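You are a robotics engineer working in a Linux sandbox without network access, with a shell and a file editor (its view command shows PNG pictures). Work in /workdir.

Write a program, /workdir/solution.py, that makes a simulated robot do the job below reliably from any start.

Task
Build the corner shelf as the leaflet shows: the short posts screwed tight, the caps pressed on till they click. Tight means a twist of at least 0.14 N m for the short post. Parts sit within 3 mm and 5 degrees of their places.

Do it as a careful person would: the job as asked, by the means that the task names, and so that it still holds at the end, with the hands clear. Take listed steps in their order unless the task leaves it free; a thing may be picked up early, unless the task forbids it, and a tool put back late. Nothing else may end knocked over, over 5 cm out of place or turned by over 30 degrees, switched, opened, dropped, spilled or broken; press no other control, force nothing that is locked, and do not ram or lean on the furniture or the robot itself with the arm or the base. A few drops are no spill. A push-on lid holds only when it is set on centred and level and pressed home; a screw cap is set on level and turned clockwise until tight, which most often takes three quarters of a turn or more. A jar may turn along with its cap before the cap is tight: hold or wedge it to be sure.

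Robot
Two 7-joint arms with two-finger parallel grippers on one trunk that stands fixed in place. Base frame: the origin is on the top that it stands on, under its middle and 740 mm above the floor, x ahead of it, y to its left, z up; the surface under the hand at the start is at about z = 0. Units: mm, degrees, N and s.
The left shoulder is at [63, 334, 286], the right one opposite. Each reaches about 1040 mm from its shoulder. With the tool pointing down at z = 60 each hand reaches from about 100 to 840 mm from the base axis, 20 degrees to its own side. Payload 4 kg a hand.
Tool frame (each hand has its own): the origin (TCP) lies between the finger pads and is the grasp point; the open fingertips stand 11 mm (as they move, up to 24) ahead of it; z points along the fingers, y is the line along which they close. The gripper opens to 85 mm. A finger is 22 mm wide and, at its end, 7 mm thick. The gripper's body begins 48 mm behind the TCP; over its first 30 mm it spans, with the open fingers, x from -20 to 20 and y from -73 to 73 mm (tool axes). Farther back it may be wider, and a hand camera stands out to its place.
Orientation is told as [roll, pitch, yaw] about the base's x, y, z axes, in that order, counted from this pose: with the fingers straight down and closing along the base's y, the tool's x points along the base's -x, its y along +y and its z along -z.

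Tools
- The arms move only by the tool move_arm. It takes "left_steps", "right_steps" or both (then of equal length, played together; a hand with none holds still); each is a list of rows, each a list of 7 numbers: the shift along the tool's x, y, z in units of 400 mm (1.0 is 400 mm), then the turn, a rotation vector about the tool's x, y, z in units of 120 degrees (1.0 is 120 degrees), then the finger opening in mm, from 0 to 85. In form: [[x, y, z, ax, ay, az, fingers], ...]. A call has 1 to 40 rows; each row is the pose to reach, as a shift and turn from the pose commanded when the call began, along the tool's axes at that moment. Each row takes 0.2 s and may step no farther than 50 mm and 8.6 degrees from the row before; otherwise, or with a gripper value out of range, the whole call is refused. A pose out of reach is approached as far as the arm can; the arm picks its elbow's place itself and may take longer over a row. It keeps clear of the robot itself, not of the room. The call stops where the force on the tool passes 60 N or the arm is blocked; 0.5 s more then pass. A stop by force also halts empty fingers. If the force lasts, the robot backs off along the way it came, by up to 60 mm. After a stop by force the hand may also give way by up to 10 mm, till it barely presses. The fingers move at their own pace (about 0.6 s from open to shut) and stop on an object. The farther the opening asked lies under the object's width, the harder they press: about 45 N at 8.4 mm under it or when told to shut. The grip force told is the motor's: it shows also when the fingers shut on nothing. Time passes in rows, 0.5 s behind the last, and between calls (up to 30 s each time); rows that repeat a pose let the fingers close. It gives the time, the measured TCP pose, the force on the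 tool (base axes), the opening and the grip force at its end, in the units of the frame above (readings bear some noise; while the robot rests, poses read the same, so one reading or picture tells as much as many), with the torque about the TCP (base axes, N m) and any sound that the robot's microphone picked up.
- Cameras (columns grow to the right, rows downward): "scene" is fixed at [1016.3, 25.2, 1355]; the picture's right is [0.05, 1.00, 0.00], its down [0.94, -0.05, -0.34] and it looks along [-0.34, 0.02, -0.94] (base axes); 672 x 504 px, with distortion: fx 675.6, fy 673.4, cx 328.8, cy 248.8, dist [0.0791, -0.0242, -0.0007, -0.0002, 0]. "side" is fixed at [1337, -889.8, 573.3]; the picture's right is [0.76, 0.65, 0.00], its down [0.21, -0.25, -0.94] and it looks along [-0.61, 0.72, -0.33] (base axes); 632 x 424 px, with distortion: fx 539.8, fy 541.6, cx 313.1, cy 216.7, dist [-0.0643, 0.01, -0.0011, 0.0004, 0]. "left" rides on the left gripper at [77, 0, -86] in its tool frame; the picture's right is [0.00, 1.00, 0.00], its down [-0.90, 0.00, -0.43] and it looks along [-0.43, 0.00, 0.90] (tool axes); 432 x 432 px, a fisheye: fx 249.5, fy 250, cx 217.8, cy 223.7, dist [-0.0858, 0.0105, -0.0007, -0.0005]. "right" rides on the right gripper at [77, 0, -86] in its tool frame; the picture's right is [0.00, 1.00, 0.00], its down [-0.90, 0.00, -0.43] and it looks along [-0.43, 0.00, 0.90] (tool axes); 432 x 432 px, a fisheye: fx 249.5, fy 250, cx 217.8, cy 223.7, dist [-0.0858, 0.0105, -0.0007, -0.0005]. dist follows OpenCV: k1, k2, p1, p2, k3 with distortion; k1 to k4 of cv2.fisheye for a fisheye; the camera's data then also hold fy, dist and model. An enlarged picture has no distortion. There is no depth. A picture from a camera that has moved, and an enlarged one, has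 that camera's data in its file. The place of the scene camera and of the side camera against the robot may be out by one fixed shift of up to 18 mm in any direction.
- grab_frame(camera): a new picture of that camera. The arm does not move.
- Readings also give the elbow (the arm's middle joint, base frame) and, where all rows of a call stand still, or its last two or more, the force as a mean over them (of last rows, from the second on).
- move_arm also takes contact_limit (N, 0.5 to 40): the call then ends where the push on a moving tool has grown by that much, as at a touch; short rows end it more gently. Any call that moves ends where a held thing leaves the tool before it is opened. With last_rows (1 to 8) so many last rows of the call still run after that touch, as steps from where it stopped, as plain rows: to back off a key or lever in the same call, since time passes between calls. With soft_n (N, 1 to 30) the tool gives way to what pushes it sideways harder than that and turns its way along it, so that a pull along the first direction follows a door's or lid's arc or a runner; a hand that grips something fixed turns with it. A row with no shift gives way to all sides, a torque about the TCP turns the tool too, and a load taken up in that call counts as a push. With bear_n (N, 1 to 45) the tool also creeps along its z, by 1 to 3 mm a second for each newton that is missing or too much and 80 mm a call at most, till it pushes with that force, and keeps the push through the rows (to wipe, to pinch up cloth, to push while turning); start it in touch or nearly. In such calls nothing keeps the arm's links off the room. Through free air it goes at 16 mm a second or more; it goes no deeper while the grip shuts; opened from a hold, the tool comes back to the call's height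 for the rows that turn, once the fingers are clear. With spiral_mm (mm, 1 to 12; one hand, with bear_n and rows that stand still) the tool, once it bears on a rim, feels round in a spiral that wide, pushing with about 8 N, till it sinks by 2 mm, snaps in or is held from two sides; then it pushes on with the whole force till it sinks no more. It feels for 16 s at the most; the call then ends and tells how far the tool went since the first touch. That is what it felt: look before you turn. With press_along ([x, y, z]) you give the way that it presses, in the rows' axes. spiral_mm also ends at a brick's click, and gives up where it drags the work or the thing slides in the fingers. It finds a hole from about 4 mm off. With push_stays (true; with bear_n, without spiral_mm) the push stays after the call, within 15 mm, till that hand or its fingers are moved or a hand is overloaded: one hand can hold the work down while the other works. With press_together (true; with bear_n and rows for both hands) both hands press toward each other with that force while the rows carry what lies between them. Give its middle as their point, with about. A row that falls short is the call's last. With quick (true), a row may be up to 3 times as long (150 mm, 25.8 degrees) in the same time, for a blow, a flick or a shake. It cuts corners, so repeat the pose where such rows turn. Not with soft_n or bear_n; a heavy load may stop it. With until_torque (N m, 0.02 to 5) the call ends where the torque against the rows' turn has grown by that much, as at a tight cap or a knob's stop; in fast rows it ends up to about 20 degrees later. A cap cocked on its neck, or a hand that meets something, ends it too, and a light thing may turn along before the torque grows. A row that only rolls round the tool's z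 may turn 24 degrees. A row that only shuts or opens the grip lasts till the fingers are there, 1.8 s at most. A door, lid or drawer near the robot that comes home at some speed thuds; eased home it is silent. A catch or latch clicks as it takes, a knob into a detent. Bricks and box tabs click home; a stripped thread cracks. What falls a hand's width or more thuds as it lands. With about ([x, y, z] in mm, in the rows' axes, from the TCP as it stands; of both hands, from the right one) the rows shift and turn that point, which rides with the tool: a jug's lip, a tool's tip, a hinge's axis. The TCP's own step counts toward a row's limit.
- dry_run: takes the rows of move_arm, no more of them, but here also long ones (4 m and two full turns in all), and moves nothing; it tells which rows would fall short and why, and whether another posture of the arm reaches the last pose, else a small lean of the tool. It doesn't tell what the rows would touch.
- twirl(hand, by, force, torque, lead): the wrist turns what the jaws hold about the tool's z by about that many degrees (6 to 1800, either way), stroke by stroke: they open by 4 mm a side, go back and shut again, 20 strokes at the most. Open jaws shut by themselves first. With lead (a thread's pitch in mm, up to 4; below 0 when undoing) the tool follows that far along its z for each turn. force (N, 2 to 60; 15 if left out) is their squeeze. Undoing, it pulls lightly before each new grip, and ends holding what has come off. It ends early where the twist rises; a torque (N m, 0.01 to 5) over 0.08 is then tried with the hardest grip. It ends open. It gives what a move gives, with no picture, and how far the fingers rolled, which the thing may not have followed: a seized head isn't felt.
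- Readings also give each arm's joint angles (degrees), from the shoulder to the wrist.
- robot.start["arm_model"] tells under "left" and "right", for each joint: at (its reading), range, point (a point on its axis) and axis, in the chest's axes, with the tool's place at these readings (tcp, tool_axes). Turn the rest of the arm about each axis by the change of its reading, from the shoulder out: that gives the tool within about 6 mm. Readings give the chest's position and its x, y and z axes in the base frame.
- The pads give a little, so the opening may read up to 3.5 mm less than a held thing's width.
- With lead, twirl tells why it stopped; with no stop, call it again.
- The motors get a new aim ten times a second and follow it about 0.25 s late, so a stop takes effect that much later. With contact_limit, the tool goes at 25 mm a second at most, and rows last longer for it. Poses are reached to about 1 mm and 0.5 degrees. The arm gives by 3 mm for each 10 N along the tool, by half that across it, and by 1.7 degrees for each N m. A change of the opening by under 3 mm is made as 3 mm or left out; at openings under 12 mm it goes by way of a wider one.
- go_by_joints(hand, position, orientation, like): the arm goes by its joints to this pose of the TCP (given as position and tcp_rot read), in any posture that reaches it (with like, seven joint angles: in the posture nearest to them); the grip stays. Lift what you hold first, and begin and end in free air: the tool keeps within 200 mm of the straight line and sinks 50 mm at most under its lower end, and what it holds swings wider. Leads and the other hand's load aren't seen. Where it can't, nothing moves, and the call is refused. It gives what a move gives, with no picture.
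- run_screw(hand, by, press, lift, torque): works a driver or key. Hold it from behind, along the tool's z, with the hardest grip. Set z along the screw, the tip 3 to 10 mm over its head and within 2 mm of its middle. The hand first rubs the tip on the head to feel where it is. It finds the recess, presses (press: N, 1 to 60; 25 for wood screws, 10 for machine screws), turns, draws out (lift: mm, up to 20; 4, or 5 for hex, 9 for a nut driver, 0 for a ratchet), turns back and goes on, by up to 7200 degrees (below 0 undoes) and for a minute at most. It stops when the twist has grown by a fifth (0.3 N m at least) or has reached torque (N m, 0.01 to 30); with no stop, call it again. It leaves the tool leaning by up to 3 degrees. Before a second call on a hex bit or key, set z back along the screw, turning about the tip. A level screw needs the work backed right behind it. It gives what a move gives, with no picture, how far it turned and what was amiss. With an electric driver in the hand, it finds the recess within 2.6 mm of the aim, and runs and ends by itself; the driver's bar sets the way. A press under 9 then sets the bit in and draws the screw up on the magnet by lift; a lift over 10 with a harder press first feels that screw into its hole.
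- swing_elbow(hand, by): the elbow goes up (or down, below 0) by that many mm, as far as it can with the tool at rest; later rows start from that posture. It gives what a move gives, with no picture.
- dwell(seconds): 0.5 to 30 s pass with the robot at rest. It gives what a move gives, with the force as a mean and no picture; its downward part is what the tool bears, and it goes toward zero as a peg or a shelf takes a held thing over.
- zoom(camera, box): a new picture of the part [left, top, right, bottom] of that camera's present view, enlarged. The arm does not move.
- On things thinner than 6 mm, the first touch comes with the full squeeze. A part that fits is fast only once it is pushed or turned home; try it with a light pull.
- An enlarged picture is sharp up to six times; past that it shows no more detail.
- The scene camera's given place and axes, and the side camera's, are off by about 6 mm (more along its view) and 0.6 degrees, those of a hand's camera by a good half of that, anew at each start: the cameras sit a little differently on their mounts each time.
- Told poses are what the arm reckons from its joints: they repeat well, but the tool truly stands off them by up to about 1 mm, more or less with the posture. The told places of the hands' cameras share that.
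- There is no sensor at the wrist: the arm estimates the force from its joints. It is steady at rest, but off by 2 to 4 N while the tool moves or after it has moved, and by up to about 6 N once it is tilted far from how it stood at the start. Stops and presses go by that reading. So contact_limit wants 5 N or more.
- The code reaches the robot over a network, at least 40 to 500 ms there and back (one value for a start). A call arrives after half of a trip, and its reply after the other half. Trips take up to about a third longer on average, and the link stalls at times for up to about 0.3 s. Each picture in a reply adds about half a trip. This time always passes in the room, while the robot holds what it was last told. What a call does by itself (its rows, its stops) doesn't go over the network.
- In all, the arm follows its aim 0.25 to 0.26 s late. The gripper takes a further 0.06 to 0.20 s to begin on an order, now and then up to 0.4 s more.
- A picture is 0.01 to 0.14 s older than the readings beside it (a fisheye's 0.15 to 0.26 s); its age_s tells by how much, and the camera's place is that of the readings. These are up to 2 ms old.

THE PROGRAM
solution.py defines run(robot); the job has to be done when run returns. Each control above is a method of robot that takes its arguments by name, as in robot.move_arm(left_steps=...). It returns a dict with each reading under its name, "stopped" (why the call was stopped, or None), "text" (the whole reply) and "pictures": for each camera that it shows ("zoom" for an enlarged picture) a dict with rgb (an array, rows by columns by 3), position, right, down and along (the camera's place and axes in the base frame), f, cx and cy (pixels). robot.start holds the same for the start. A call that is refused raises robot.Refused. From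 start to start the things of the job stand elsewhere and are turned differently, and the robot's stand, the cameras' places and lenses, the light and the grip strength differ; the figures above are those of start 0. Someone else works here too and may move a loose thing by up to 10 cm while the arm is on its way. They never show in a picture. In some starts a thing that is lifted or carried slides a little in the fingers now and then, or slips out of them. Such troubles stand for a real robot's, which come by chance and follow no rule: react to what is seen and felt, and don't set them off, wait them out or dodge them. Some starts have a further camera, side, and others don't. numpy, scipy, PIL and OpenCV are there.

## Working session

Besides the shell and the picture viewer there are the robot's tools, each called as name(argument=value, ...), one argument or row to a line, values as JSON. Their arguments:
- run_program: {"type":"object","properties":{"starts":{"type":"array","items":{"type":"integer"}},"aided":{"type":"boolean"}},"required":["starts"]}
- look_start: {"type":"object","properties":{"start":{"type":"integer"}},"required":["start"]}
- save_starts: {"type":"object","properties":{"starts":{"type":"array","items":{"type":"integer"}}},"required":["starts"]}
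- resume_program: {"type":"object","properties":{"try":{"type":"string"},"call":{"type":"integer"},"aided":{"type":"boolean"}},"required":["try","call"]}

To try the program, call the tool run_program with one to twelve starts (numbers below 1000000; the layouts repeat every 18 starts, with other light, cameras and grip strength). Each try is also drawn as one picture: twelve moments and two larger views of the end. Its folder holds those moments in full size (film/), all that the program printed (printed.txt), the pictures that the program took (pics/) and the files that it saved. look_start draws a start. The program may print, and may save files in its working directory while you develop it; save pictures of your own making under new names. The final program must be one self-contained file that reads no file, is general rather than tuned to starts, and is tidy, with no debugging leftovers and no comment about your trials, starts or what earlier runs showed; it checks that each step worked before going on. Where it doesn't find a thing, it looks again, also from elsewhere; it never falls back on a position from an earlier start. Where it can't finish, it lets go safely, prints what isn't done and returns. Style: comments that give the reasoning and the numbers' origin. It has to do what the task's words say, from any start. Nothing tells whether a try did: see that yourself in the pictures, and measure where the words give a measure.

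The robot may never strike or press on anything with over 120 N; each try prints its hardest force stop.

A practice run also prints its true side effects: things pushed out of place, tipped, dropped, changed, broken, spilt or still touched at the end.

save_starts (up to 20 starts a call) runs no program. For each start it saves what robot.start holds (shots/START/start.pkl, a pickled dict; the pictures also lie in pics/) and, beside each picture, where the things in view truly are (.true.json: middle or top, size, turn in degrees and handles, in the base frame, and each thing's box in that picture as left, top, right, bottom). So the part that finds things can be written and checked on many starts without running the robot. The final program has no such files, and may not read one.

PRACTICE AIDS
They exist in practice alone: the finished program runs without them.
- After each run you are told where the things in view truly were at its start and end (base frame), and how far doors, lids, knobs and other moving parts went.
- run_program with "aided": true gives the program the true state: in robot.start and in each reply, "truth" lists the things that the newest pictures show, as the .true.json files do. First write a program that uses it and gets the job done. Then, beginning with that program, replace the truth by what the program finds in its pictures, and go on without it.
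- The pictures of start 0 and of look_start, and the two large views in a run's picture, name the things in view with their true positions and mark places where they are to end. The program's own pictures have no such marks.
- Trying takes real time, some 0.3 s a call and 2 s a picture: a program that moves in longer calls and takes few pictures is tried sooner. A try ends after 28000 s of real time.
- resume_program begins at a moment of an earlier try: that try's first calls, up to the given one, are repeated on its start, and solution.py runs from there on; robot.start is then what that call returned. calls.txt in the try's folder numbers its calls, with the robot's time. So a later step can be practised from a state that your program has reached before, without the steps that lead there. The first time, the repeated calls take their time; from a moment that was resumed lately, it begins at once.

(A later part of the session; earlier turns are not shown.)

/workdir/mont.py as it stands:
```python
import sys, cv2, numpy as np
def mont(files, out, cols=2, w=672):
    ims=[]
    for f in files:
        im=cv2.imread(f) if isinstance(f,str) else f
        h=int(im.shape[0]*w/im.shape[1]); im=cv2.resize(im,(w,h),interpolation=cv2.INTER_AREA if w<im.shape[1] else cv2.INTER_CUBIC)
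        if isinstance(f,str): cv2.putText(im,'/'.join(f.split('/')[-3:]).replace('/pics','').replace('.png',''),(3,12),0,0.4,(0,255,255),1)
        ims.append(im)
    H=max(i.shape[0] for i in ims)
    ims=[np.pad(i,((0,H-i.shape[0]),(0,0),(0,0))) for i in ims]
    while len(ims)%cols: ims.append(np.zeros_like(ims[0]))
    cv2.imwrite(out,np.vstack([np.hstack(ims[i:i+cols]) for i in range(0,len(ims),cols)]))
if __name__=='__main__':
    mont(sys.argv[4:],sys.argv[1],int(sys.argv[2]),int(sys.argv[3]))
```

View /tmp/a.png

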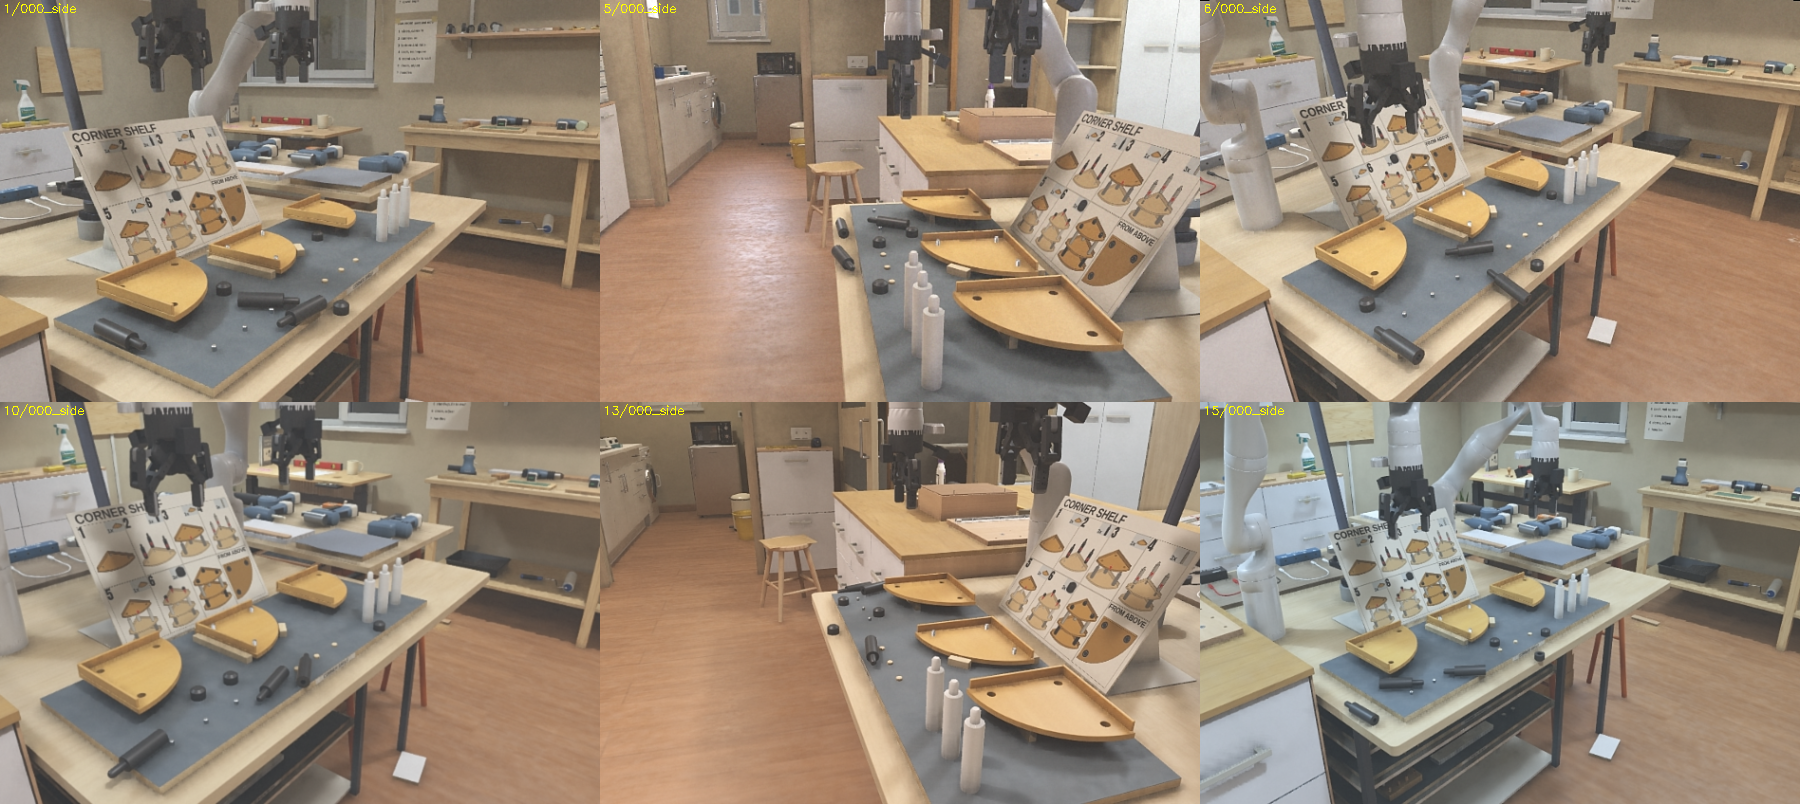

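```bash
cd /workdir; cat > dev/b_motion.py <<'E'
import itertools

import cv2
import numpy as np
from scipy import ndimage
from scipy.spatial.transform import Rotation

X, Y, Z = np.eye(3)
DOWN = np.diag([-1.0, 1.0, -1.0])      # tool axes at roll = pitch = yaw = 0


def vec(*numbers):
    return np.array(numbers, float)


def unit(v):
    return v / np.linalg.norm(v, axis=-1, keepdims=True)


def norm(v):
    return float(np.linalg.norm(v))


def turn(rotvec_degrees):
    """Rotation matrix of a rotation vector given in degrees."""
    return cv2.Rodrigues(np.radians(np.asarray(rotvec_degrees, float)))[0]


def rotvec(R):
    return Rotation.from_matrix(R).as_rotvec(degrees=True)


def angle(a, b):
    return float(np.degrees(np.arccos(np.clip(unit(a) @ unit(b), -1, 1))))


def swing(a, b):
    """The smallest rotation that takes direction a to direction b."""
    axis = np.cross(a, b)
    if norm(axis) < 1e-9:
        axis = np.cross(a, X if abs(a[0]) < 0.9 else Y)
    return turn(unit(axis) * angle(a, b))


def heading(degrees):
    return vec(np.cos(np.radians(degrees)), np.sin(np.radians(degrees)), 0)


def bearing(v):
    return float(np.degrees(np.arctan2(v[1], v[0])))


def wrap(degrees):
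    return (degrees + 180) % 360 - 180


def down(camera_side, lean=0.0):
    """Tool pointing down, its camera towards the given heading, leaning that way by `lean`."""
    return turn(Z * (camera_side + 180)) @ DOWN @ turn(-Y * lean)


class Pose:
    def __init__(self, p=(0, 0, 0), R=np.eye(3)):
        self.p, self.R = np.array(p, float), np.array(R, float)

    def __matmul__(self, other):
        return Pose(self.p + self.R @ other.p, self.R @ other.R)

    def __call__(self, points):
        return np.asarray(points, float) @ self.R.T + self.p

    def __add__(self, shift):
        return Pose(self.p + shift, self.R)

    def inv(self):
        return Pose(-self.R.T @ self.p, self.R.T)

    def nudged(self, d):
        """Shifted by d[:3] (mm) and turned by d[3:] (degrees), both in its own axes."""
        return self @ Pose(d[:3], turn(d[3:]))

    def towards(self, other, share):
        return Pose(self.p + share * (other.p - self.p),
                    self.R @ turn(share * rotvec(self.R.T @ other.R)))

    @property
    def axis(self):
        return self.R[:, 2]


class Chain:
    """Kinematics of one arm, from the model that the robot tells."""

    def __init__(self, model, chest):
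        self.at = np.array(model["at"])
        self.low, self.high = np.array(model["range"]).T
        self.points = chest(model["point"])
        self.axes = unit(np.array(model["axis"]) @ chest.R.T)
        self.tool = chest @ Pose(model["tcp"], Rotation.from_matrix(np.array(model["tool_axes"]).T).as_matrix())

    def forward(self, q):
        T, points, axes = Pose(), [], []
        for point, axis, change in zip(self.points, self.axes, q - self.at):
            points.append(T(point))
            axes.append(T.R @ axis)
            R = turn(axis * change)
            T = T @ Pose(point - R @ point, R)
        return T @ self.tool, np.array(points), np.array(axes)

    def solve(self, goal, q, free=(0, 1, 3, 4, 5, 6)):
        """Damped Newton steps on the free joints; None if they do not converge."""
        q, free = np.array(q, float), list(free)
        for _ in range(40):
            tool, points, axes = self.forward(q)
            miss = np.r_[(goal.p - tool.p) / 300, cv2.Rodrigues(goal.R @ tool.R.T)[0].ravel()]
            if norm(miss) < 2e-3:
                return q
            J = np.hstack([np.cross(axes, tool.p - points) / 300, axes]).T[:, free]
            step = J.T @ np.linalg.solve(J @ J.T + 1e-3 * np.eye(6), miss)
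            q[free] += np.degrees(step * min(1, 0.6 / norm(step)))
        return None

    def margin(self, q):
        return float(np.minimum(q - self.low, self.high - q).min())

    def postures(self, goal):
        """Elbow-up postures for a tool pose, the most upright elbow first."""
        wrist = goal.p - 310 * goal.axis - self.points[0]
        for swivel in (0, 25, -25, 50, -50):
            q = vec(bearing(wrist) * np.sign(self.axes[0][2]), 35, swivel, 80, 0, 65, 0)
            tool, _, axes = self.forward(q)
            twist = rotvec(goal.R @ (swing(tool.axis, goal.axis) @ tool.R).T)
            q[6] = twist @ goal.axis * np.sign(axes[6] @ tool.axis)
            q = self.solve(goal, q)
            if q is not None:
                yield wrap(q)


class Hand:
    """One arm: remembers the commanded pose, because rows count from that."""

    def __init__(self, robot, name):
        self.robot, self.name = robot, name
        start = robot.start
        self.reply = start
        self.chain = Chain(start["arm_model"][name], Pose(start["chest position"], np.array(start["chest axes"]).T))
        self.aim = self.pose
        self.opening = min(85.0, self.width)

    def reading(self, what):
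        return np.array(self.reply[f"{self.name}_{what}"], float)

    @property
    def pose(self):
        return Pose(self.reading("position"),
                    Rotation.from_euler("xyz", self.reading("tcp_rot"), degrees=True).as_matrix() @ DOWN)

    @property
    def width(self):
        return float(self.reading("grip_width"))

    @property
    def force(self):
        return self.reading("contact_force")

    @property
    def joints(self):
        return self.reading("joint angles")

    def rows(self, poses):
        back = self.aim.inv()
        return [[float(v) for v in (*(r.p / 400), *(rotvec(r.R) / 120), self.opening)]
                for r in (back @ pose for pose in poses)]

    def play(self, poses, **options):
        """Runs rows through the poses; False if the call ended early."""
        for first in range(0, len(poses), 40):
            part = poses[first:first + 40]
            if norm(rotvec(self.aim.R.T @ part[-1].R)) > 170 or len(part) > 18 and any(
                    norm(rotvec(self.aim.R.T @ pose.R)) > 170 for pose in part):
                half = len(part) // 2
                if not (self.play(part[:half], **options) and self.play(part[half:], **options)):
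                    return False
                continue
            self.reply = self.robot.move_arm(**{f"{self.name}_steps": self.rows(part)}, **options)
            if self.reply["stopped"] or "out of reach" in self.reply["text"] or "bear_n" in options:
                self.aim = self.pose
                return False
            self.aim = part[-1]
        return True

    def path(self, goals, step, spin):
        """Rows along straight lines, eased in and out so that nothing held is jolted."""
        poses, here = [], self.aim
        for goal in goals:
            length = max(norm(goal.p - here.p) / step, norm(rotvec(here.R.T @ goal.R)) / spin)
            count = int(length) + 2 if length > 1 else 1
            pace = np.ones(count)
            pace[[0, -1]] = 0.5
            poses += [here.towards(goal, share) for share in np.cumsum(pace) / pace.sum()]
            here = goal
        return poses

    def move(self, *goals, step=40.0, spin=8.0, **options):
        return self.play(self.path(goals, step, spin), **options)

    def grip(self, opening):
        self.opening = float(opening)
        self.play([self.aim])

    def rest(self, seconds=0.5):
        self.reply = self.robot.dwell(seconds=seconds)

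    def jump(self, goal, q):
        rpy = Rotation.from_matrix(goal.R @ DOWN).as_euler("xyz", degrees=True)
        self.reply = self.robot.go_by_joints(hand=self.name, position=goal.p.tolist(), orientation=rpy.tolist(), like=q.tolist())
        self.aim = self.pose if self.reply["stopped"] else goal
E
cat > dev/cap_util.py <<'E'

import pickle, time
np.set_printoptions(precision=2,suppress=True,linewidth=170)
SHOTS=[]
def best_q(h,goal):
    for q in h.chain.postures(goal):
        if h.chain.margin(q)>8: return q
    raise RuntimeError('no posture')
def jump(h,goal):
    t=time.time(); t0=h.reply['time_s']; q=best_q(h,goal); h.jump(goal,q); print('jump',h.name,goal.p,q,'->',h.joints,h.pose.p,round(h.reply['time_s']-t0,1),round(time.time()-t,1),h.reply['stopped'])
def fish(pic,P):
    d=(np.atleast_2d(P)-pic['position'])@np.array([pic['right'],pic['down'],pic['along']]).T
    r=np.hypot(d[:,0],d[:,1])+1e-9; th=np.arctan2(r,d[:,2]); k=pic['dist']
    t=th*(1+k[0]*th**2+k[1]*th**4+k[2]*th**6+k[3]*th**8)
    return np.c_[pic['cx']+pic['f']*t*d[:,0]/r, pic['cy']+pic['fy']*t*d[:,1]/r]
def shot(h,centre,radius,tag):
    p0=h.robot.start['pictures'][h.name]
    st=h.robot.start; T0=Pose(st[h.name+'_position'],Rotation.from_euler('xyz',st[h.name+'_tcp_rot'],degrees=True).as_matrix()@DOWN)
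    pts=np.array(centre)+radius*np.vstack([np.eye(3),-np.eye(3)])
    uv=fish(p0,(T0@h.pose.inv())(pts)); c=(uv.min(0)+uv.max(0))/2; s=max(72,np.ptp(uv,axis=0).max())/2
    c=np.clip(c,s,432-s)
    r=h.robot.zoom(camera=h.name,box=[int(v) for v in (*(c-s),*(c+s))])
    pic=dict(r['pictures']['zoom']); pic.update(tag=tag,hand=h.name,tp=h.pose.p,tR=h.pose.R,aimp=h.aim.p,aimR=h.aim.R,q=h.joints,width=h.width); SHOTS.append(pic); return pic
def save(name='shots.pkl'): pickle.dump(SHOTS,open(name,'wb'))
def look_pose(target,dist,side,elev):
    """camera looks at target from heading side, elev degrees off the vertical"""
    R=down(side,elev-25.4); cam=np.array(target)+dist*(heading(side)*np.sin(np.radians(elev))+Z*np.cos(np.radians(elev)))
    return Pose(cam-R@vec(77,0,-86),R)
E
cat > dev/x1.py <<'E'
def run(robot):
    L,R=Hand(robot,'left'),Hand(robot,'right')
    R.move(R.aim+Z*100)
    jump(R,Pose([400,-420,350],down(0)))
    c=vec(435,50,33)
    jump(L,look_pose(c,330,30,20))
    print(L.reply['text'])
    L.grip(0)
    for side,el,d in [(30,25,260),(90,25,260),(90,0,260),(-20,45,260),(-90,25,260),(-90,0,260)]:
        L.move(look_pose(c,d,side,el)); L.rest(0.5); print(L.joints,L.pose.p-L.aim.p,rotvec(L.aim.R.T@L.pose.R)); shot(L,c,125,'base')
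        shot(L,[500,5,40],20,'stud')
    c=vec(435,305,50)
    for side,el,d in [(-90,10,260),(0,25,260),(90,10,260)]:
        L.move(look_pose(c,d,side,el)); L.rest(0.5); print(L.joints,L.pose.p-L.aim.p); shot(L,c,125,'tier')
        shot(L,[500,260,50],20,'hole')
    L.move(look_pose([600,270,70],260,0,25))
    for side,el,d in [(0,60,220),(-70,60,220)]:
        L.move(look_pose([600,270,70],d,side,el)); L.rest(0.5);print(L.joints,L.pose.p-L.aim.p); shot(L,[600,270,72],65,'long'); shot(L,[600,270,118],20,'longtop');shot(L,[628,197,24],20,'cap')
    for side,el,d in [(-60,25,200),(-90,50,200),(10,40,200),(100,40,200)]:
        L.move(look_pose([659,-60,27],d,side,el)); L.rest(0.5);print(L.joints,L.pose.p-L.aim.p); shot(L,[659,-60,27],55,'short')
    # the right gripper seen by the left camera
    L.move(Pose([560,200,330],down(90)))
    R.move(Pose([560,-130,200],down(0)))
    L.move(look_pose([560,-130,260],330,90,70)); L.rest(0.5)
    R.grip(34); R.rest(0.5)
    for yaw in (0,-90):
        R.move(Pose([560,-130,200],down(yaw))); R.rest(0.5)
        p=shot(L,[560,-130,290],140,'grip'); p.update(rp=R.pose.p,rR=R.pose.R,rw=R.width)
        p=shot(L,[560,-130,215],55,'fing'); p.update(rp=R.pose.p,rR=R.pose.R,rw=R.width)
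    save()
E
cat dev/b_motion.py dev/cap_util.py dev/x1.py > solution.py
```

```text
(no output)
```

run_program(
  starts=[0],
)

```text
start 0: the program ran to its end; ended at 92 s after 77 calls; force stops 0; side effects: none; picture: runs/004_start0/film.png
truly, at the start (base frame, mm): holed tier middle [450.0, -190.0, 53.0], turned 90.0 degrees; holed tier middle [450.0, 320.0, 53.0], turned 90.0 degrees; long post middle [600.0, 270.0, 72.0], turned 90.0 degrees; long post middle [600.0, 335.0, 72.0], turned 90.0 degrees; long post middle [600.0, 400.0, 72.0], turned 90.0 degrees; short post middle [465.0, -302.0, 27.0], turned 127.0 degrees; post cap middle [628.0, 197.0, 24.0], turned -46.0 degrees; short post middle [533.0, -339.0, 27.0], turned -96.0 degrees; post cap middle [566.0, 90.0, 24.0], turned 53.0 degrees; short post middle [659.0, -60.0, 27.0], turned 14.0 degrees; post cap middle [474.0, 190.0, 24.0], turned 154.0 degrees; seat cover middle [288.0, 669.0, 58.0], its own corners [[418.0, 786.0, 59.0], [170.0, 791.0, 59.0], [163.0, 559.0, 59.0], [411.0, 554.0, 59.0]], 100% lying open; stool seat board middle [290.0, 670.0, 49.0], turned 180.0 degrees; studded bottom tier middle [450.0, 65.0, 32.0], turned 90.0 degrees
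truly, at the end (base frame, mm): holed tier middle [450.0, -190.0, 53.0], turned 90.0 degrees; holed tier middle [450.0, 320.0, 53.0], turned 90.0 degrees; long post middle [600.0, 270.0, 72.0], turned 90.0 degrees; long post middle [600.0, 335.0, 72.0], turned 90.0 degrees; long post middle [600.0, 400.0, 72.0], turned 90.0 degrees; short post middle [465.0, -302.0, 27.0], turned 127.0 degrees; post cap middle [628.0, 197.0, 24.0], turned -46.0 degrees; short post middle [533.0, -339.0, 27.0], turned -96.0 degrees; post cap middle [566.0, 90.0, 24.0], turned 53.0 degrees; short post middle [659.0, -60.0, 27.0], turned 14.0 degrees; post cap middle [474.0, 190.0, 24.0], turned 154.0 degrees; studded bottom tier middle [450.0, 65.0, 32.0], turned 90.0 degrees; corner shelf kit board middle [495.0, 65.0, 20.0], turned 90.0 degrees; corner shelf leaflet middle [198.0, 64.0, 133.0], turned 89.0 degrees
truly, parts that move: first panel cam turns from 0 (shut) to 170 (open) degrees: -0 at the start, -0 to -0 on the way, -0 at the end
jump right [ 400. -420.  350.] [-15.06   5.52   0.    92.74   0.    81.73  15.07] -> [-11.2   5.4   4.5  92.9  -0.5  81.7  15.7] [ 399.9 -420.1  349.7] 7.3 5.1 None
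jump left [473.37  72.15 250.23] [ 34.91  25.16   0.    84.99   5.29  67.64 -66.82] -> [ 36.1  25.2   1.9  84.9   4.3  67.7 -66. ] [473.3  72.1 250.3] 13.8 3.9 None
time_s: 13.8
left_position: [473.3, 72.1, 250.3]
left_tcp_rot: [0.0, 5.3, -149.9]
left_contact_force: [-2.0, 0.3, 2.4]
left_ft_torque: [-0.06, -0.19, -0.06]
left_grip_width: 85.2
left_grasp_force: 0.0
left_joint angles: [36.1, 25.2, 1.9, 84.9, 4.3, 67.7, -66.0]
left_elbow: [208.0, 229.1, 666.9]
right_position: [400.0, -420.0, 349.9]
right_tcp_rot: [0.0, 0.1, -179.9]
right_contact_force: [-0.5, 0.6, 0.8]
right_ft_torque: [-0.02, -0.06, 0.04]
right_grip_width: 85.2
right_grasp_force: 0.0
right_joint angles: [-11.1, 5.4, 4.5, 92.9, -0.5, 81.7, 15.8]
right_elbow: [98.1, -343.1, 705.0]
chest position: [0.2, 0.0, 285.8]
chest axes: [[1.0, 0.0, 0.0], [0.0, 1.0, 0.0], [0.0, 0.0, 1.0]]
[ 32.3  29.9  -1.4  90.4   1.3  59.5 -64.2] [0.3  0.26 0.4 ] [-0.   0.1  0. ]
[  42.9   26.3   13.7   97.4   -6.8   57.1 -116.7] [-0.2   0.02 -0.4 ] [-0.2 -0.1  0.2]
[  59.2   44.8   18.7   69.7    5.    84.9 -134.8] [-0.1  -0.23  0.21] [ 0.  -0.1 -0. ]
[ 26.5  55.7 -14.8  48.8   6.5  95.4 -17.6] [-0.09  0.   -0.26] [-0.03 -0.   -0.09]
[ 18.4  35.1 -34.4  88.5  21.2  62.6  32.2] [-0.5   0.18  0.3 ] [ 0.1  0.1 -0.2]
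[-19.2  32.5 -52.5 109.    4.6  37.9  60.8] [ 0.    0.23 -0.29] [ 0.2 -0.2  0. ]
[-49.2  27.7 -55.6 107.4   8.9  55.7  81.9] [-0.4  -0.15 -0.09]
[-13.7  22.  -23.2 102.5  10.3  57.1 -13.6] [0.22 0.1  0.4 ]
[  14.6   18.9   -2.6  106.7   18.    60.2 -117. ] [0.2  0.35 0.21]
[  4.4  70.4  -2.8  12.1   0.5 117.7  -5.6] [0.1 0.2 0.3]
[  6.6  70.   -1.9  13.8   2.7 117.3   0.5] [ 0.  -0.2  0.3]
[32.8 75.9 -7.   6.8  6.5 97.1 26.6] [-1.66  0.24 -0.93]
[33.3 77.5 -6.7  3.   6.7 99.5 27.2] [0.2 0.  0.3]
[33.3 77.4 -6.5  3.5  6.8 99.4 23.9] [ 0.   0.1 -0.3]
[ 47.7  66.1  64.4  55.6 -70.5  82.2 -97.7] [-0.48  0.63 -0.2 ]
```

```bash
cd /workdir; cat > dev/showshots.py <<'E'
import sys,pickle,cv2; sys.path.insert(0,'/workdir'); from mont import mont
S=pickle.load(open(sys.argv[1],'rb')); ims=[]
sel=sys.argv[5].split(',') if len(sys.argv)>5 else None
for i,p in enumerate(S):
    if sel and p['tag'] not in sel and str(i) not in sel: continue
    im=p['rgb'][:,:,::-1].copy(); cv2.putText(im,f"{i} {p['tag']}",(3,14),0,0.5,(0,255,255),1); ims.append(im)
mont(ims,sys.argv[2],int(sys.argv[3]),int(sys.argv[4]))
E
python3 dev/showshots.py runs/004_start0/shots.pkl /tmp/a.png 5 380 base,tier,hole,1,7,9;python3 dev/showshots.py runs/004_start0/shots.pkl /tmp/b.png 5 380 long,longtop,cap,short,grip,fing
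```

```text
(no output)
```

View /tmp/a.png

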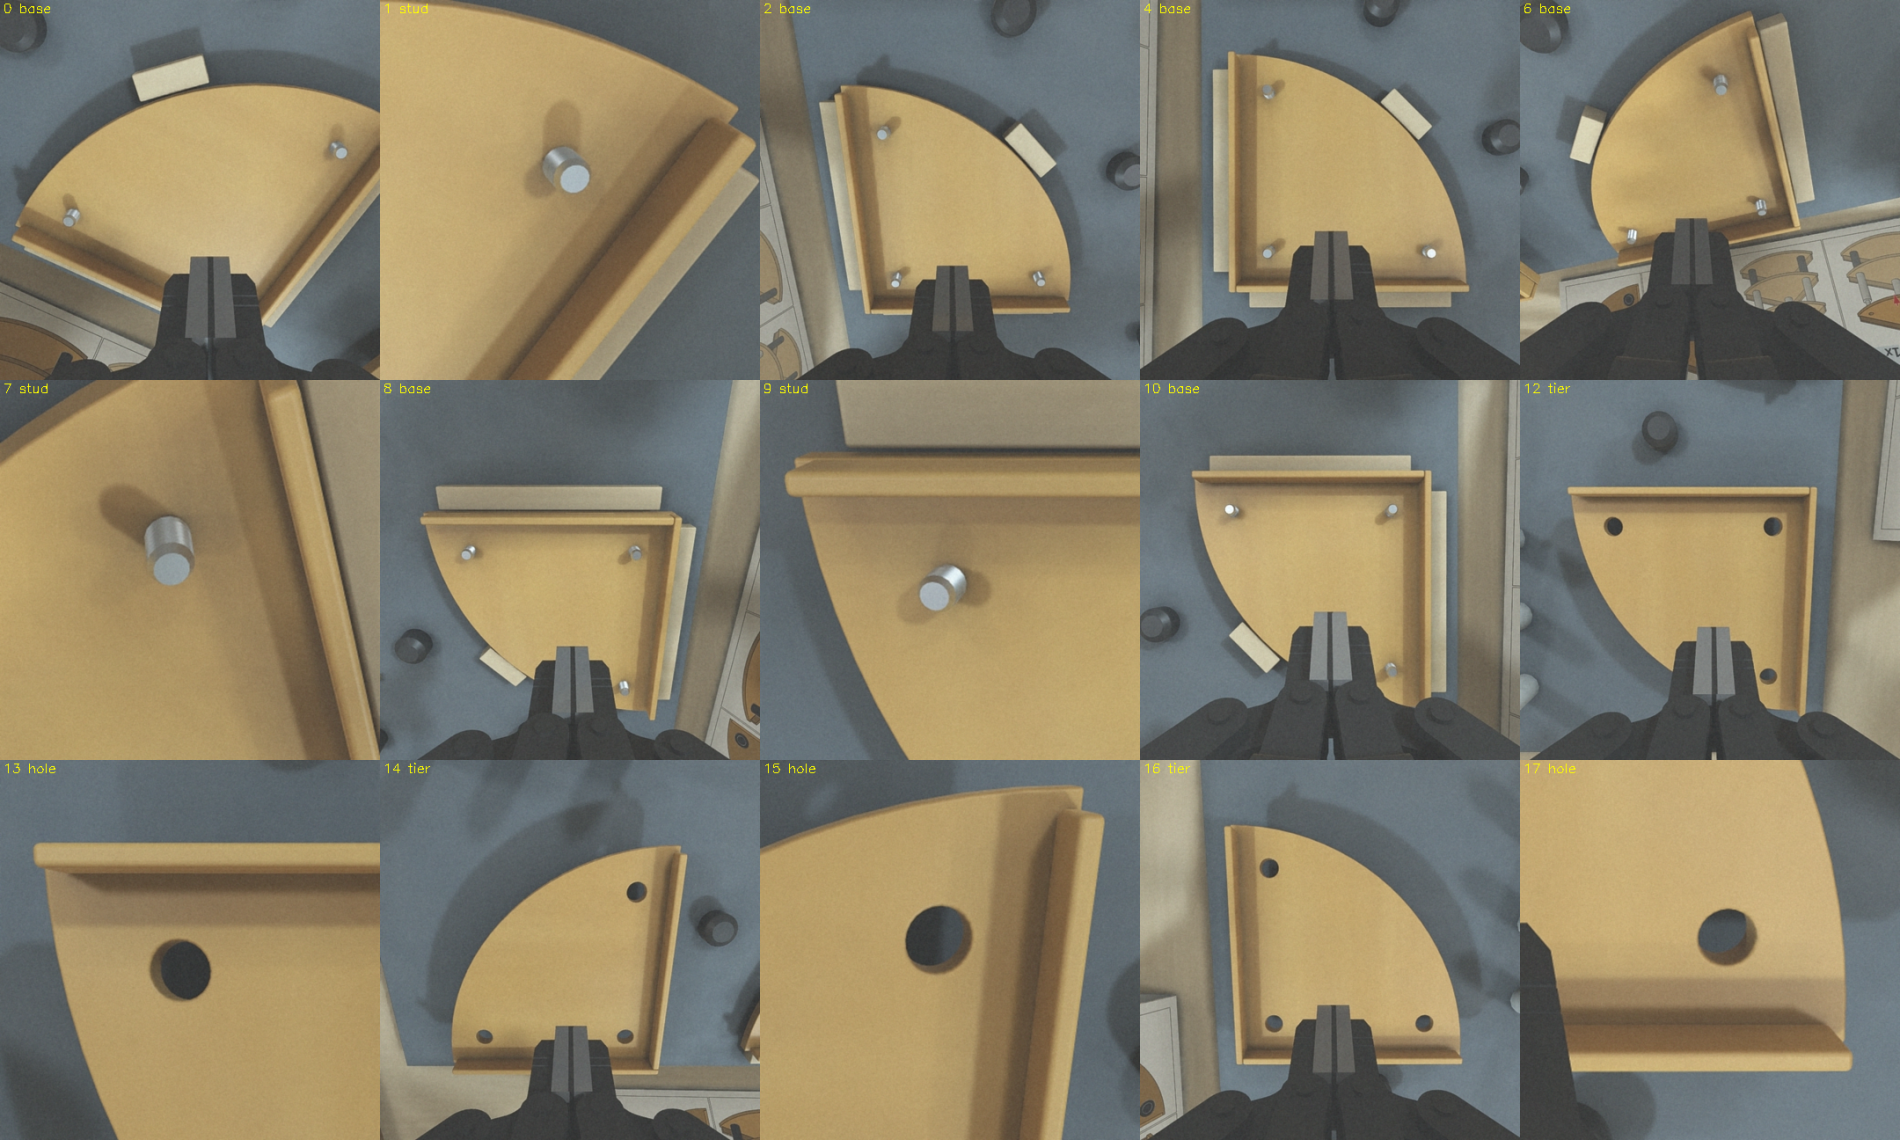

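View /tmp/b.png

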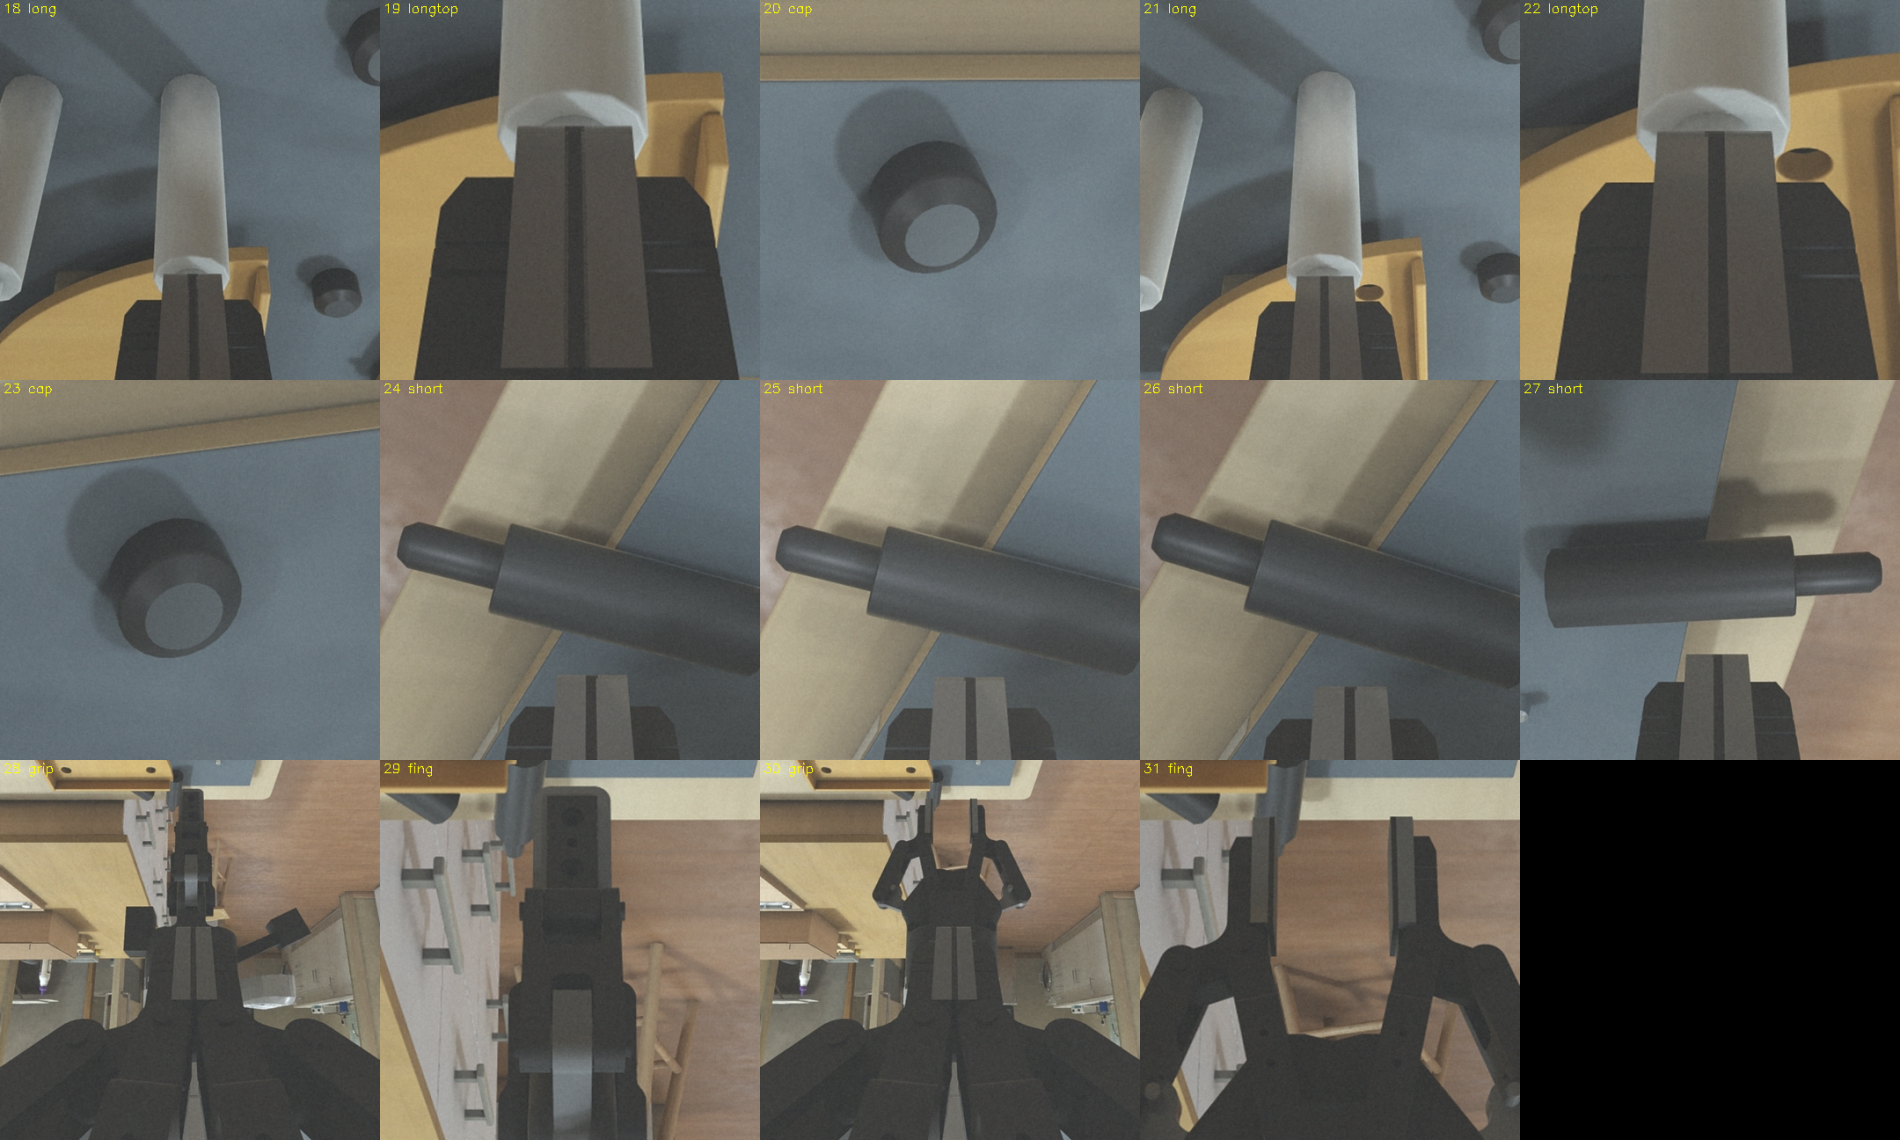

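```bash
cd /workdir; cat > dev/meas.py <<'E'
import sys,pickle; sys.path.insert(0,'/workdir'); sys.path.insert(0,'/workdir/dev')
from b_motion import *
from mont import mont
from scipy.optimize import least_squares, minimize
np.set_printoptions(precision=2,suppress=True,linewidth=170)
S=pickle.load(open('runs/004_start0/shots.pkl','rb'))
def told(p): return Pose(p['position'],Rotation.from_matrix(np.array([p['right'],p['down'],p['along']]).T).as_matrix())
M=[Pose(p['tp'],p['tR']).inv()@told(p) for p in S]
print(np.mean([m.p for m in M],0),np.std([m.p for m in M],0),np.mean([m.R for m in M],0))
def ring(c,r,z,n=32,a0=0,a1=360):
    a=np.radians(np.linspace(a0,a1,n,endpoint=a1-a0<360)); return np.c_[c[0]+r*np.cos(a),c[1]+r*np.sin(a),np.full(n,z)]
def box(lo,hi): return np.array(list(itertools.product(*zip(lo,hi))),float)
D=dict(R=170,t=10,lw=4,lh=15,ll=168,h0=24,h1=138,hr=6.8,sr=4,sh=12,st=2.8,sc=2)
def holes(D): return [(D['h0'],D['h0']),(D['h1'],D['h0']),(D['h0'],D['h1'])]
def proj(cam,p,P):
    c=cam.inv()(P); return c[:,:2]/c[:,2:]*p['f']+[p['cx'],p['cy']]
def inside(poly,uv):
    e=np.roll(poly,-1,0)-poly; d=uv[:,None]-poly[None]; c=(e[None,:,0]*d[...,1]-e[None,:,1]*d[...,0])/np.linalg.norm(e,axis=1); return (c>0.5).all(1)
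def hull(uv): return cv2.convexHull(uv.astype('f4'),returnPoints=False).ravel()
def outline(pieces,pr,sp=2):
    H=[(V[hull(pr(V))]) for V in pieces]; P=[];N=[]
    for i,V in enumerate(H):
        W=np.vstack([V,V[:1]]); uv=pr(W); s=np.r_[0,np.cumsum(np.linalg.norm(np.diff(W,axis=0),axis=1))]
        t=np.arange(sp/2,s[-1],sp); k=np.searchsorted(s,t)-1; Q=W[k]+(W[k+1]-W[k])*((t-s[k])/(s[k+1]-s[k]))[:,None]
        e=unit(uv[k+1]-uv[k]); n=np.c_[e[:,1],-e[:,0]]; ok=np.ones(len(Q),bool)
        for j,U in enumerate(H):
            if j!=i: ok&=~inside(pr(U),pr(Q)+n*1.5)
        P.append(Q[ok]);N.append(n[ok])
    return np.vstack(P),np.vstack(N)
def tier_edges(D,pr,stud):
    plate=np.vstack([ring((0,0),D['R'],z,40,0,90) for z in (0,D['t'])]+[[[0,0,0],[0,0,D['t']]]])
    top=D['t']+D['lh']
    P,N=outline([plate,box((0,0,D['t']),(D['ll'],D['lw'],top)),box((0,0,D['t']),(D['lw'],D['ll'],top))],pr,3)
    P,N=[P],[N]
    for c in holes(D):
        if stud:
            p,n=outline([np.vstack([ring(c,D['sr'],D['t']),ring(c,D['sr'],D['t']+D['sh']-D['sc']),ring(c,D['st'],D['t']+D['sh'])])],pr,1); P.append(p);N.append(-n)
        else:
            a,b=ring(c,D['hr'],0),ring(c,D['hr'],D['t'])
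            for u,v in ((a,b),(b,a)):
                p,n=outline([u],pr,1); ok=inside(pr(v[hull(pr(v))]),pr(p)); P.append(p[ok]);N.append(-n[ok])
    return np.vstack(P),np.vstack(N)
def feat(p):
    im=cv2.GaussianBlur(p['rgb'].astype('f4'),(0,0),0.8)+5
    return np.log(im[...,0]/im[...,2])
def search(F,uv,N,rng):
    t=np.arange(-rng-2,rng+2.01,0.5); q=uv[:,None]+t[None,:,None]*N[:,None]
    v=ndimage.map_coordinates(F,[q[...,1],q[...,0]],order=1,cval=np.nan)
    g=np.nan_to_num(v[:,:-6]-v[:,6:]); t=t[3:-3]; k=g.argmax(1).clip(1,g.shape[1]-2); i=np.arange(len(k))
    a,b,c=g[i,k-1],g[i,k],g[i,k+1]; d=np.clip(0.5*(a-c)/(a-2*b+c-1e-9),-1,1)
    return t[k]+d*0.5,b
views=[p for p in S if p['tag'] in('base','stud','tier','hole')]
for p in views:
    f=feat(p); p['F']=np.clip(f,0.05,0.6); p['dark']=ndimage.binary_dilation((cv2.GaussianBlur(p['rgb'],(0,0),2).max(2)<110)&(abs(f-0.05)<0.12)&(np.arange(432)[:,None]>250),iterations=6) if p['tag'] in('base','tier') else np.zeros((432,432),bool)
keys=['t','lw','ll','h0','h1','hr','sr','sh','st','R']
x=np.r_[np.zeros(6),0,0,0,0,0,0,0,0,[D[k] for k in keys],0]
def unpack(x):
    d=dict(D); d.update(zip(keys,x[14:]))
    return x[:6],Pose(vec(365,-20,23)+x[6:9],turn(Z*x[9])),Pose(vec(365,235,40)+x[10:13],turn(Z*x[13])),d
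def edges(x,p):
    m,B,T,d=unpack(x); O=B if p['tag'] in('base','stud') else T; cam=O.inv()@told(p).nudged(m)
    pr=lambda P:proj(cam,dict(p,f=p['f']*(1+x[-1]/100)),P); P,N=tier_edges(d,pr,O is B); return pr(P),N,p['f']/np.linalg.norm(P-cam.p,axis=1)
from scipy.spatial import cKDTree
for it,rng in enumerate([6,6,4,3,2,1.5,1,1,1]):
    obs=[]
    for p in views:
        uv,N,sc=edges(x,p); d,s=search(p['F'],uv,N,max(3,int(rng*sc.mean()))); ok=(s>0.12)&(uv>3).all(1)&(uv<428).all(1)
        q=(uv+d[:,None]*N)[ok]; ok2=~p['dark'][q[:,1].astype(int).clip(0,431),q[:,0].astype(int).clip(0,431)]; obs.append(q[ok2]); p['obs']=q[ok2]
    def res(x):
        r=[]
        for p,q in zip(views,obs):
            uv,N,sc=edges(x,p); k=cKDTree(uv).query(q)[1]; r.append(((q-uv[k])*N[k]).sum(1)/sc[k])
        return np.concatenate(r)
    free=np.r_[0:14] if it<3 else np.r_[0:len(x)-1] if it<7 else np.r_[0:len(x)]
    r=res(x); J=np.array([(res(x+0.05*np.eye(len(x))[i])-res(x-0.05*np.eye(len(x))[i]))/0.1 for i in free]).T
    bad=np.abs(J).max(1)>8; w=1/(1+(r/(rng/4))**2)*~bad
    dx=np.zeros(len(x)); dx[free]=-np.linalg.solve(J.T@(J*w[:,None])+0.5*np.eye(len(free)),J.T@(w*r)); x=x+dx
    print(it,np.median(abs(r)).round(3),x[:14],{k:round(float(v),2) for k,v in zip(keys+['f%'],x[14:])})
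ims=[]
for p in views:
    im=p['rgb'][:,:,::-1].copy(); uv,N,sc=edges(x,p)
    for u in uv: cv2.circle(im,tuple((u*16).astype(int)),10,(0,0,255),-1,cv2.LINE_AA,4)
    ims.append(im)
mont([ims[i] for i in (0,1,6,7,9,13,14,15)],'/tmp/a.png',4,432)
np.save('/tmp/x.npy',x)
E
python3 dev/meas.py
```

```text
[ 77.     0.2  -86.68] [0.68 0.59 0.27] [[ 0.   -0.9  -0.43]
 [ 1.    0.    0.  ]
 [-0.   -0.43  0.9 ]]
0 1.204 [ 0.33 -0.48  0.53 -0.18 -0.12  0.34  0.04  0.36 -0.01 -0.41  0.09 -0.29 -0.31 -0.27] {'t': 10.0, 'lw': 4.0, 'll': 168.0, 'h0': 24.0, 'h1': 138.0, 'hr': 6.8, 'sr': 4.0, 'sh': 12.0, 'st': 2.8, 'R': 170.0, 'f%': 0.0}
1 0.772 [ 0.26  0.01  0.68 -0.12 -0.13  0.59 -0.02  0.52 -0.01 -0.61 -0.13 -0.25 -0.34 -0.5 ] {'t': 10.0, 'lw': 4.0, 'll': 168.0, 'h0': 24.0, 'h1': 138.0, 'hr': 6.8, 'sr': 4.0, 'sh': 12.0, 'st': 2.8, 'R': 170.0, 'f%': 0.0}
2 0.659 [ 0.28  0.09  0.59 -0.12 -0.15  0.83 -0.29  0.66  0.11 -0.8  -0.46 -0.05 -0.25 -0.73] {'t': 10.0, 'lw': 4.0, 'll': 168.0, 'h0': 24.0, 'h1': 138.0, 'hr': 6.8, 'sr': 4.0, 'sh': 12.0, 'st': 2.8, 'R': 170.0, 'f%': 0.0}
3 0.545 [ 0.48 -0.08  0.68 -0.17 -0.21  0.85 -0.54  0.46  1.09 -0.81 -0.64 -0.04  0.76 -0.8 ] {'t': 8.89, 'lw': 3.98, 'll': 167.86, 'h0': 25.39, 'h1': 140.44, 'hr': 6.13, 'sr': 3.48, 'sh': 10.78, 'st': 2.36, 'R': 169.99, 'f%': 0.0}
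4 0.273 [ 0.56  0.2   0.94 -0.11 -0.23  0.91 -0.61  0.44  1.46 -0.83 -0.72  0.07  1.28 -0.86] {'t': 8.26, 'lw': 4.22, 'll': 167.06, 'h0': 25.62, 'h1': 140.77, 'hr': 6.39, 'sr': 3.73, 'sh': 11.05, 'st': 2.78, 'R': 169.93, 'f%': 0.0}
5 0.227 [ 0.65  0.16  1.01 -0.12 -0.25  0.91 -0.67  0.38  1.92 -0.83 -0.79  0.07  1.8  -0.87] {'t': 7.64, 'lw': 4.28, 'll': 166.88, 'h0': 25.76, 'h1': 140.93, 'hr': 6.45, 'sr': 3.84, 'sh': 11.07, 'st': 3.11, 'R': 170.01, 'f%': 0.0}
6 0.211 [ 0.65  0.24  0.97 -0.1  -0.25  0.9  -0.7   0.33  2.21 -0.81 -0.81  0.03  2.1  -0.86] {'t': 7.3, 'lw': 4.38, 'll': 166.66, 'h0': 25.85, 'h1': 141.02, 'hr': 6.49, 'sr': 3.89, 'sh': 11.0, 'st': 3.29, 'R': 170.08, 'f%': 0.0}
7 0.197 [ 0.65  0.3   1.   -0.09 -0.25  0.89 -0.78  0.26  2.39 -0.81 -0.88 -0.03  2.26 -0.86] {'t': 7.15, 'lw': 4.35, 'll': 166.61, 'h0': 25.91, 'h1': 141.18, 'hr': 6.52, 'sr': 3.94, 'sh': 10.83, 'st': 3.4, 'R': 170.24, 'f%': -0.12}
8 0.192 [ 0.71  0.28  1.29 -0.1  -0.26  0.87 -0.82  0.2   2.52 -0.79 -0.91 -0.1   2.37 -0.84] {'t': 7.06, 'lw': 4.36, 'll': 166.57, 'h0': 25.95, 'h1': 141.31, 'hr': 6.53, 'sr': 3.97, 'sh': 10.67, 'st': 3.49, 'R': 170.37, 'f%': -0.32}
```

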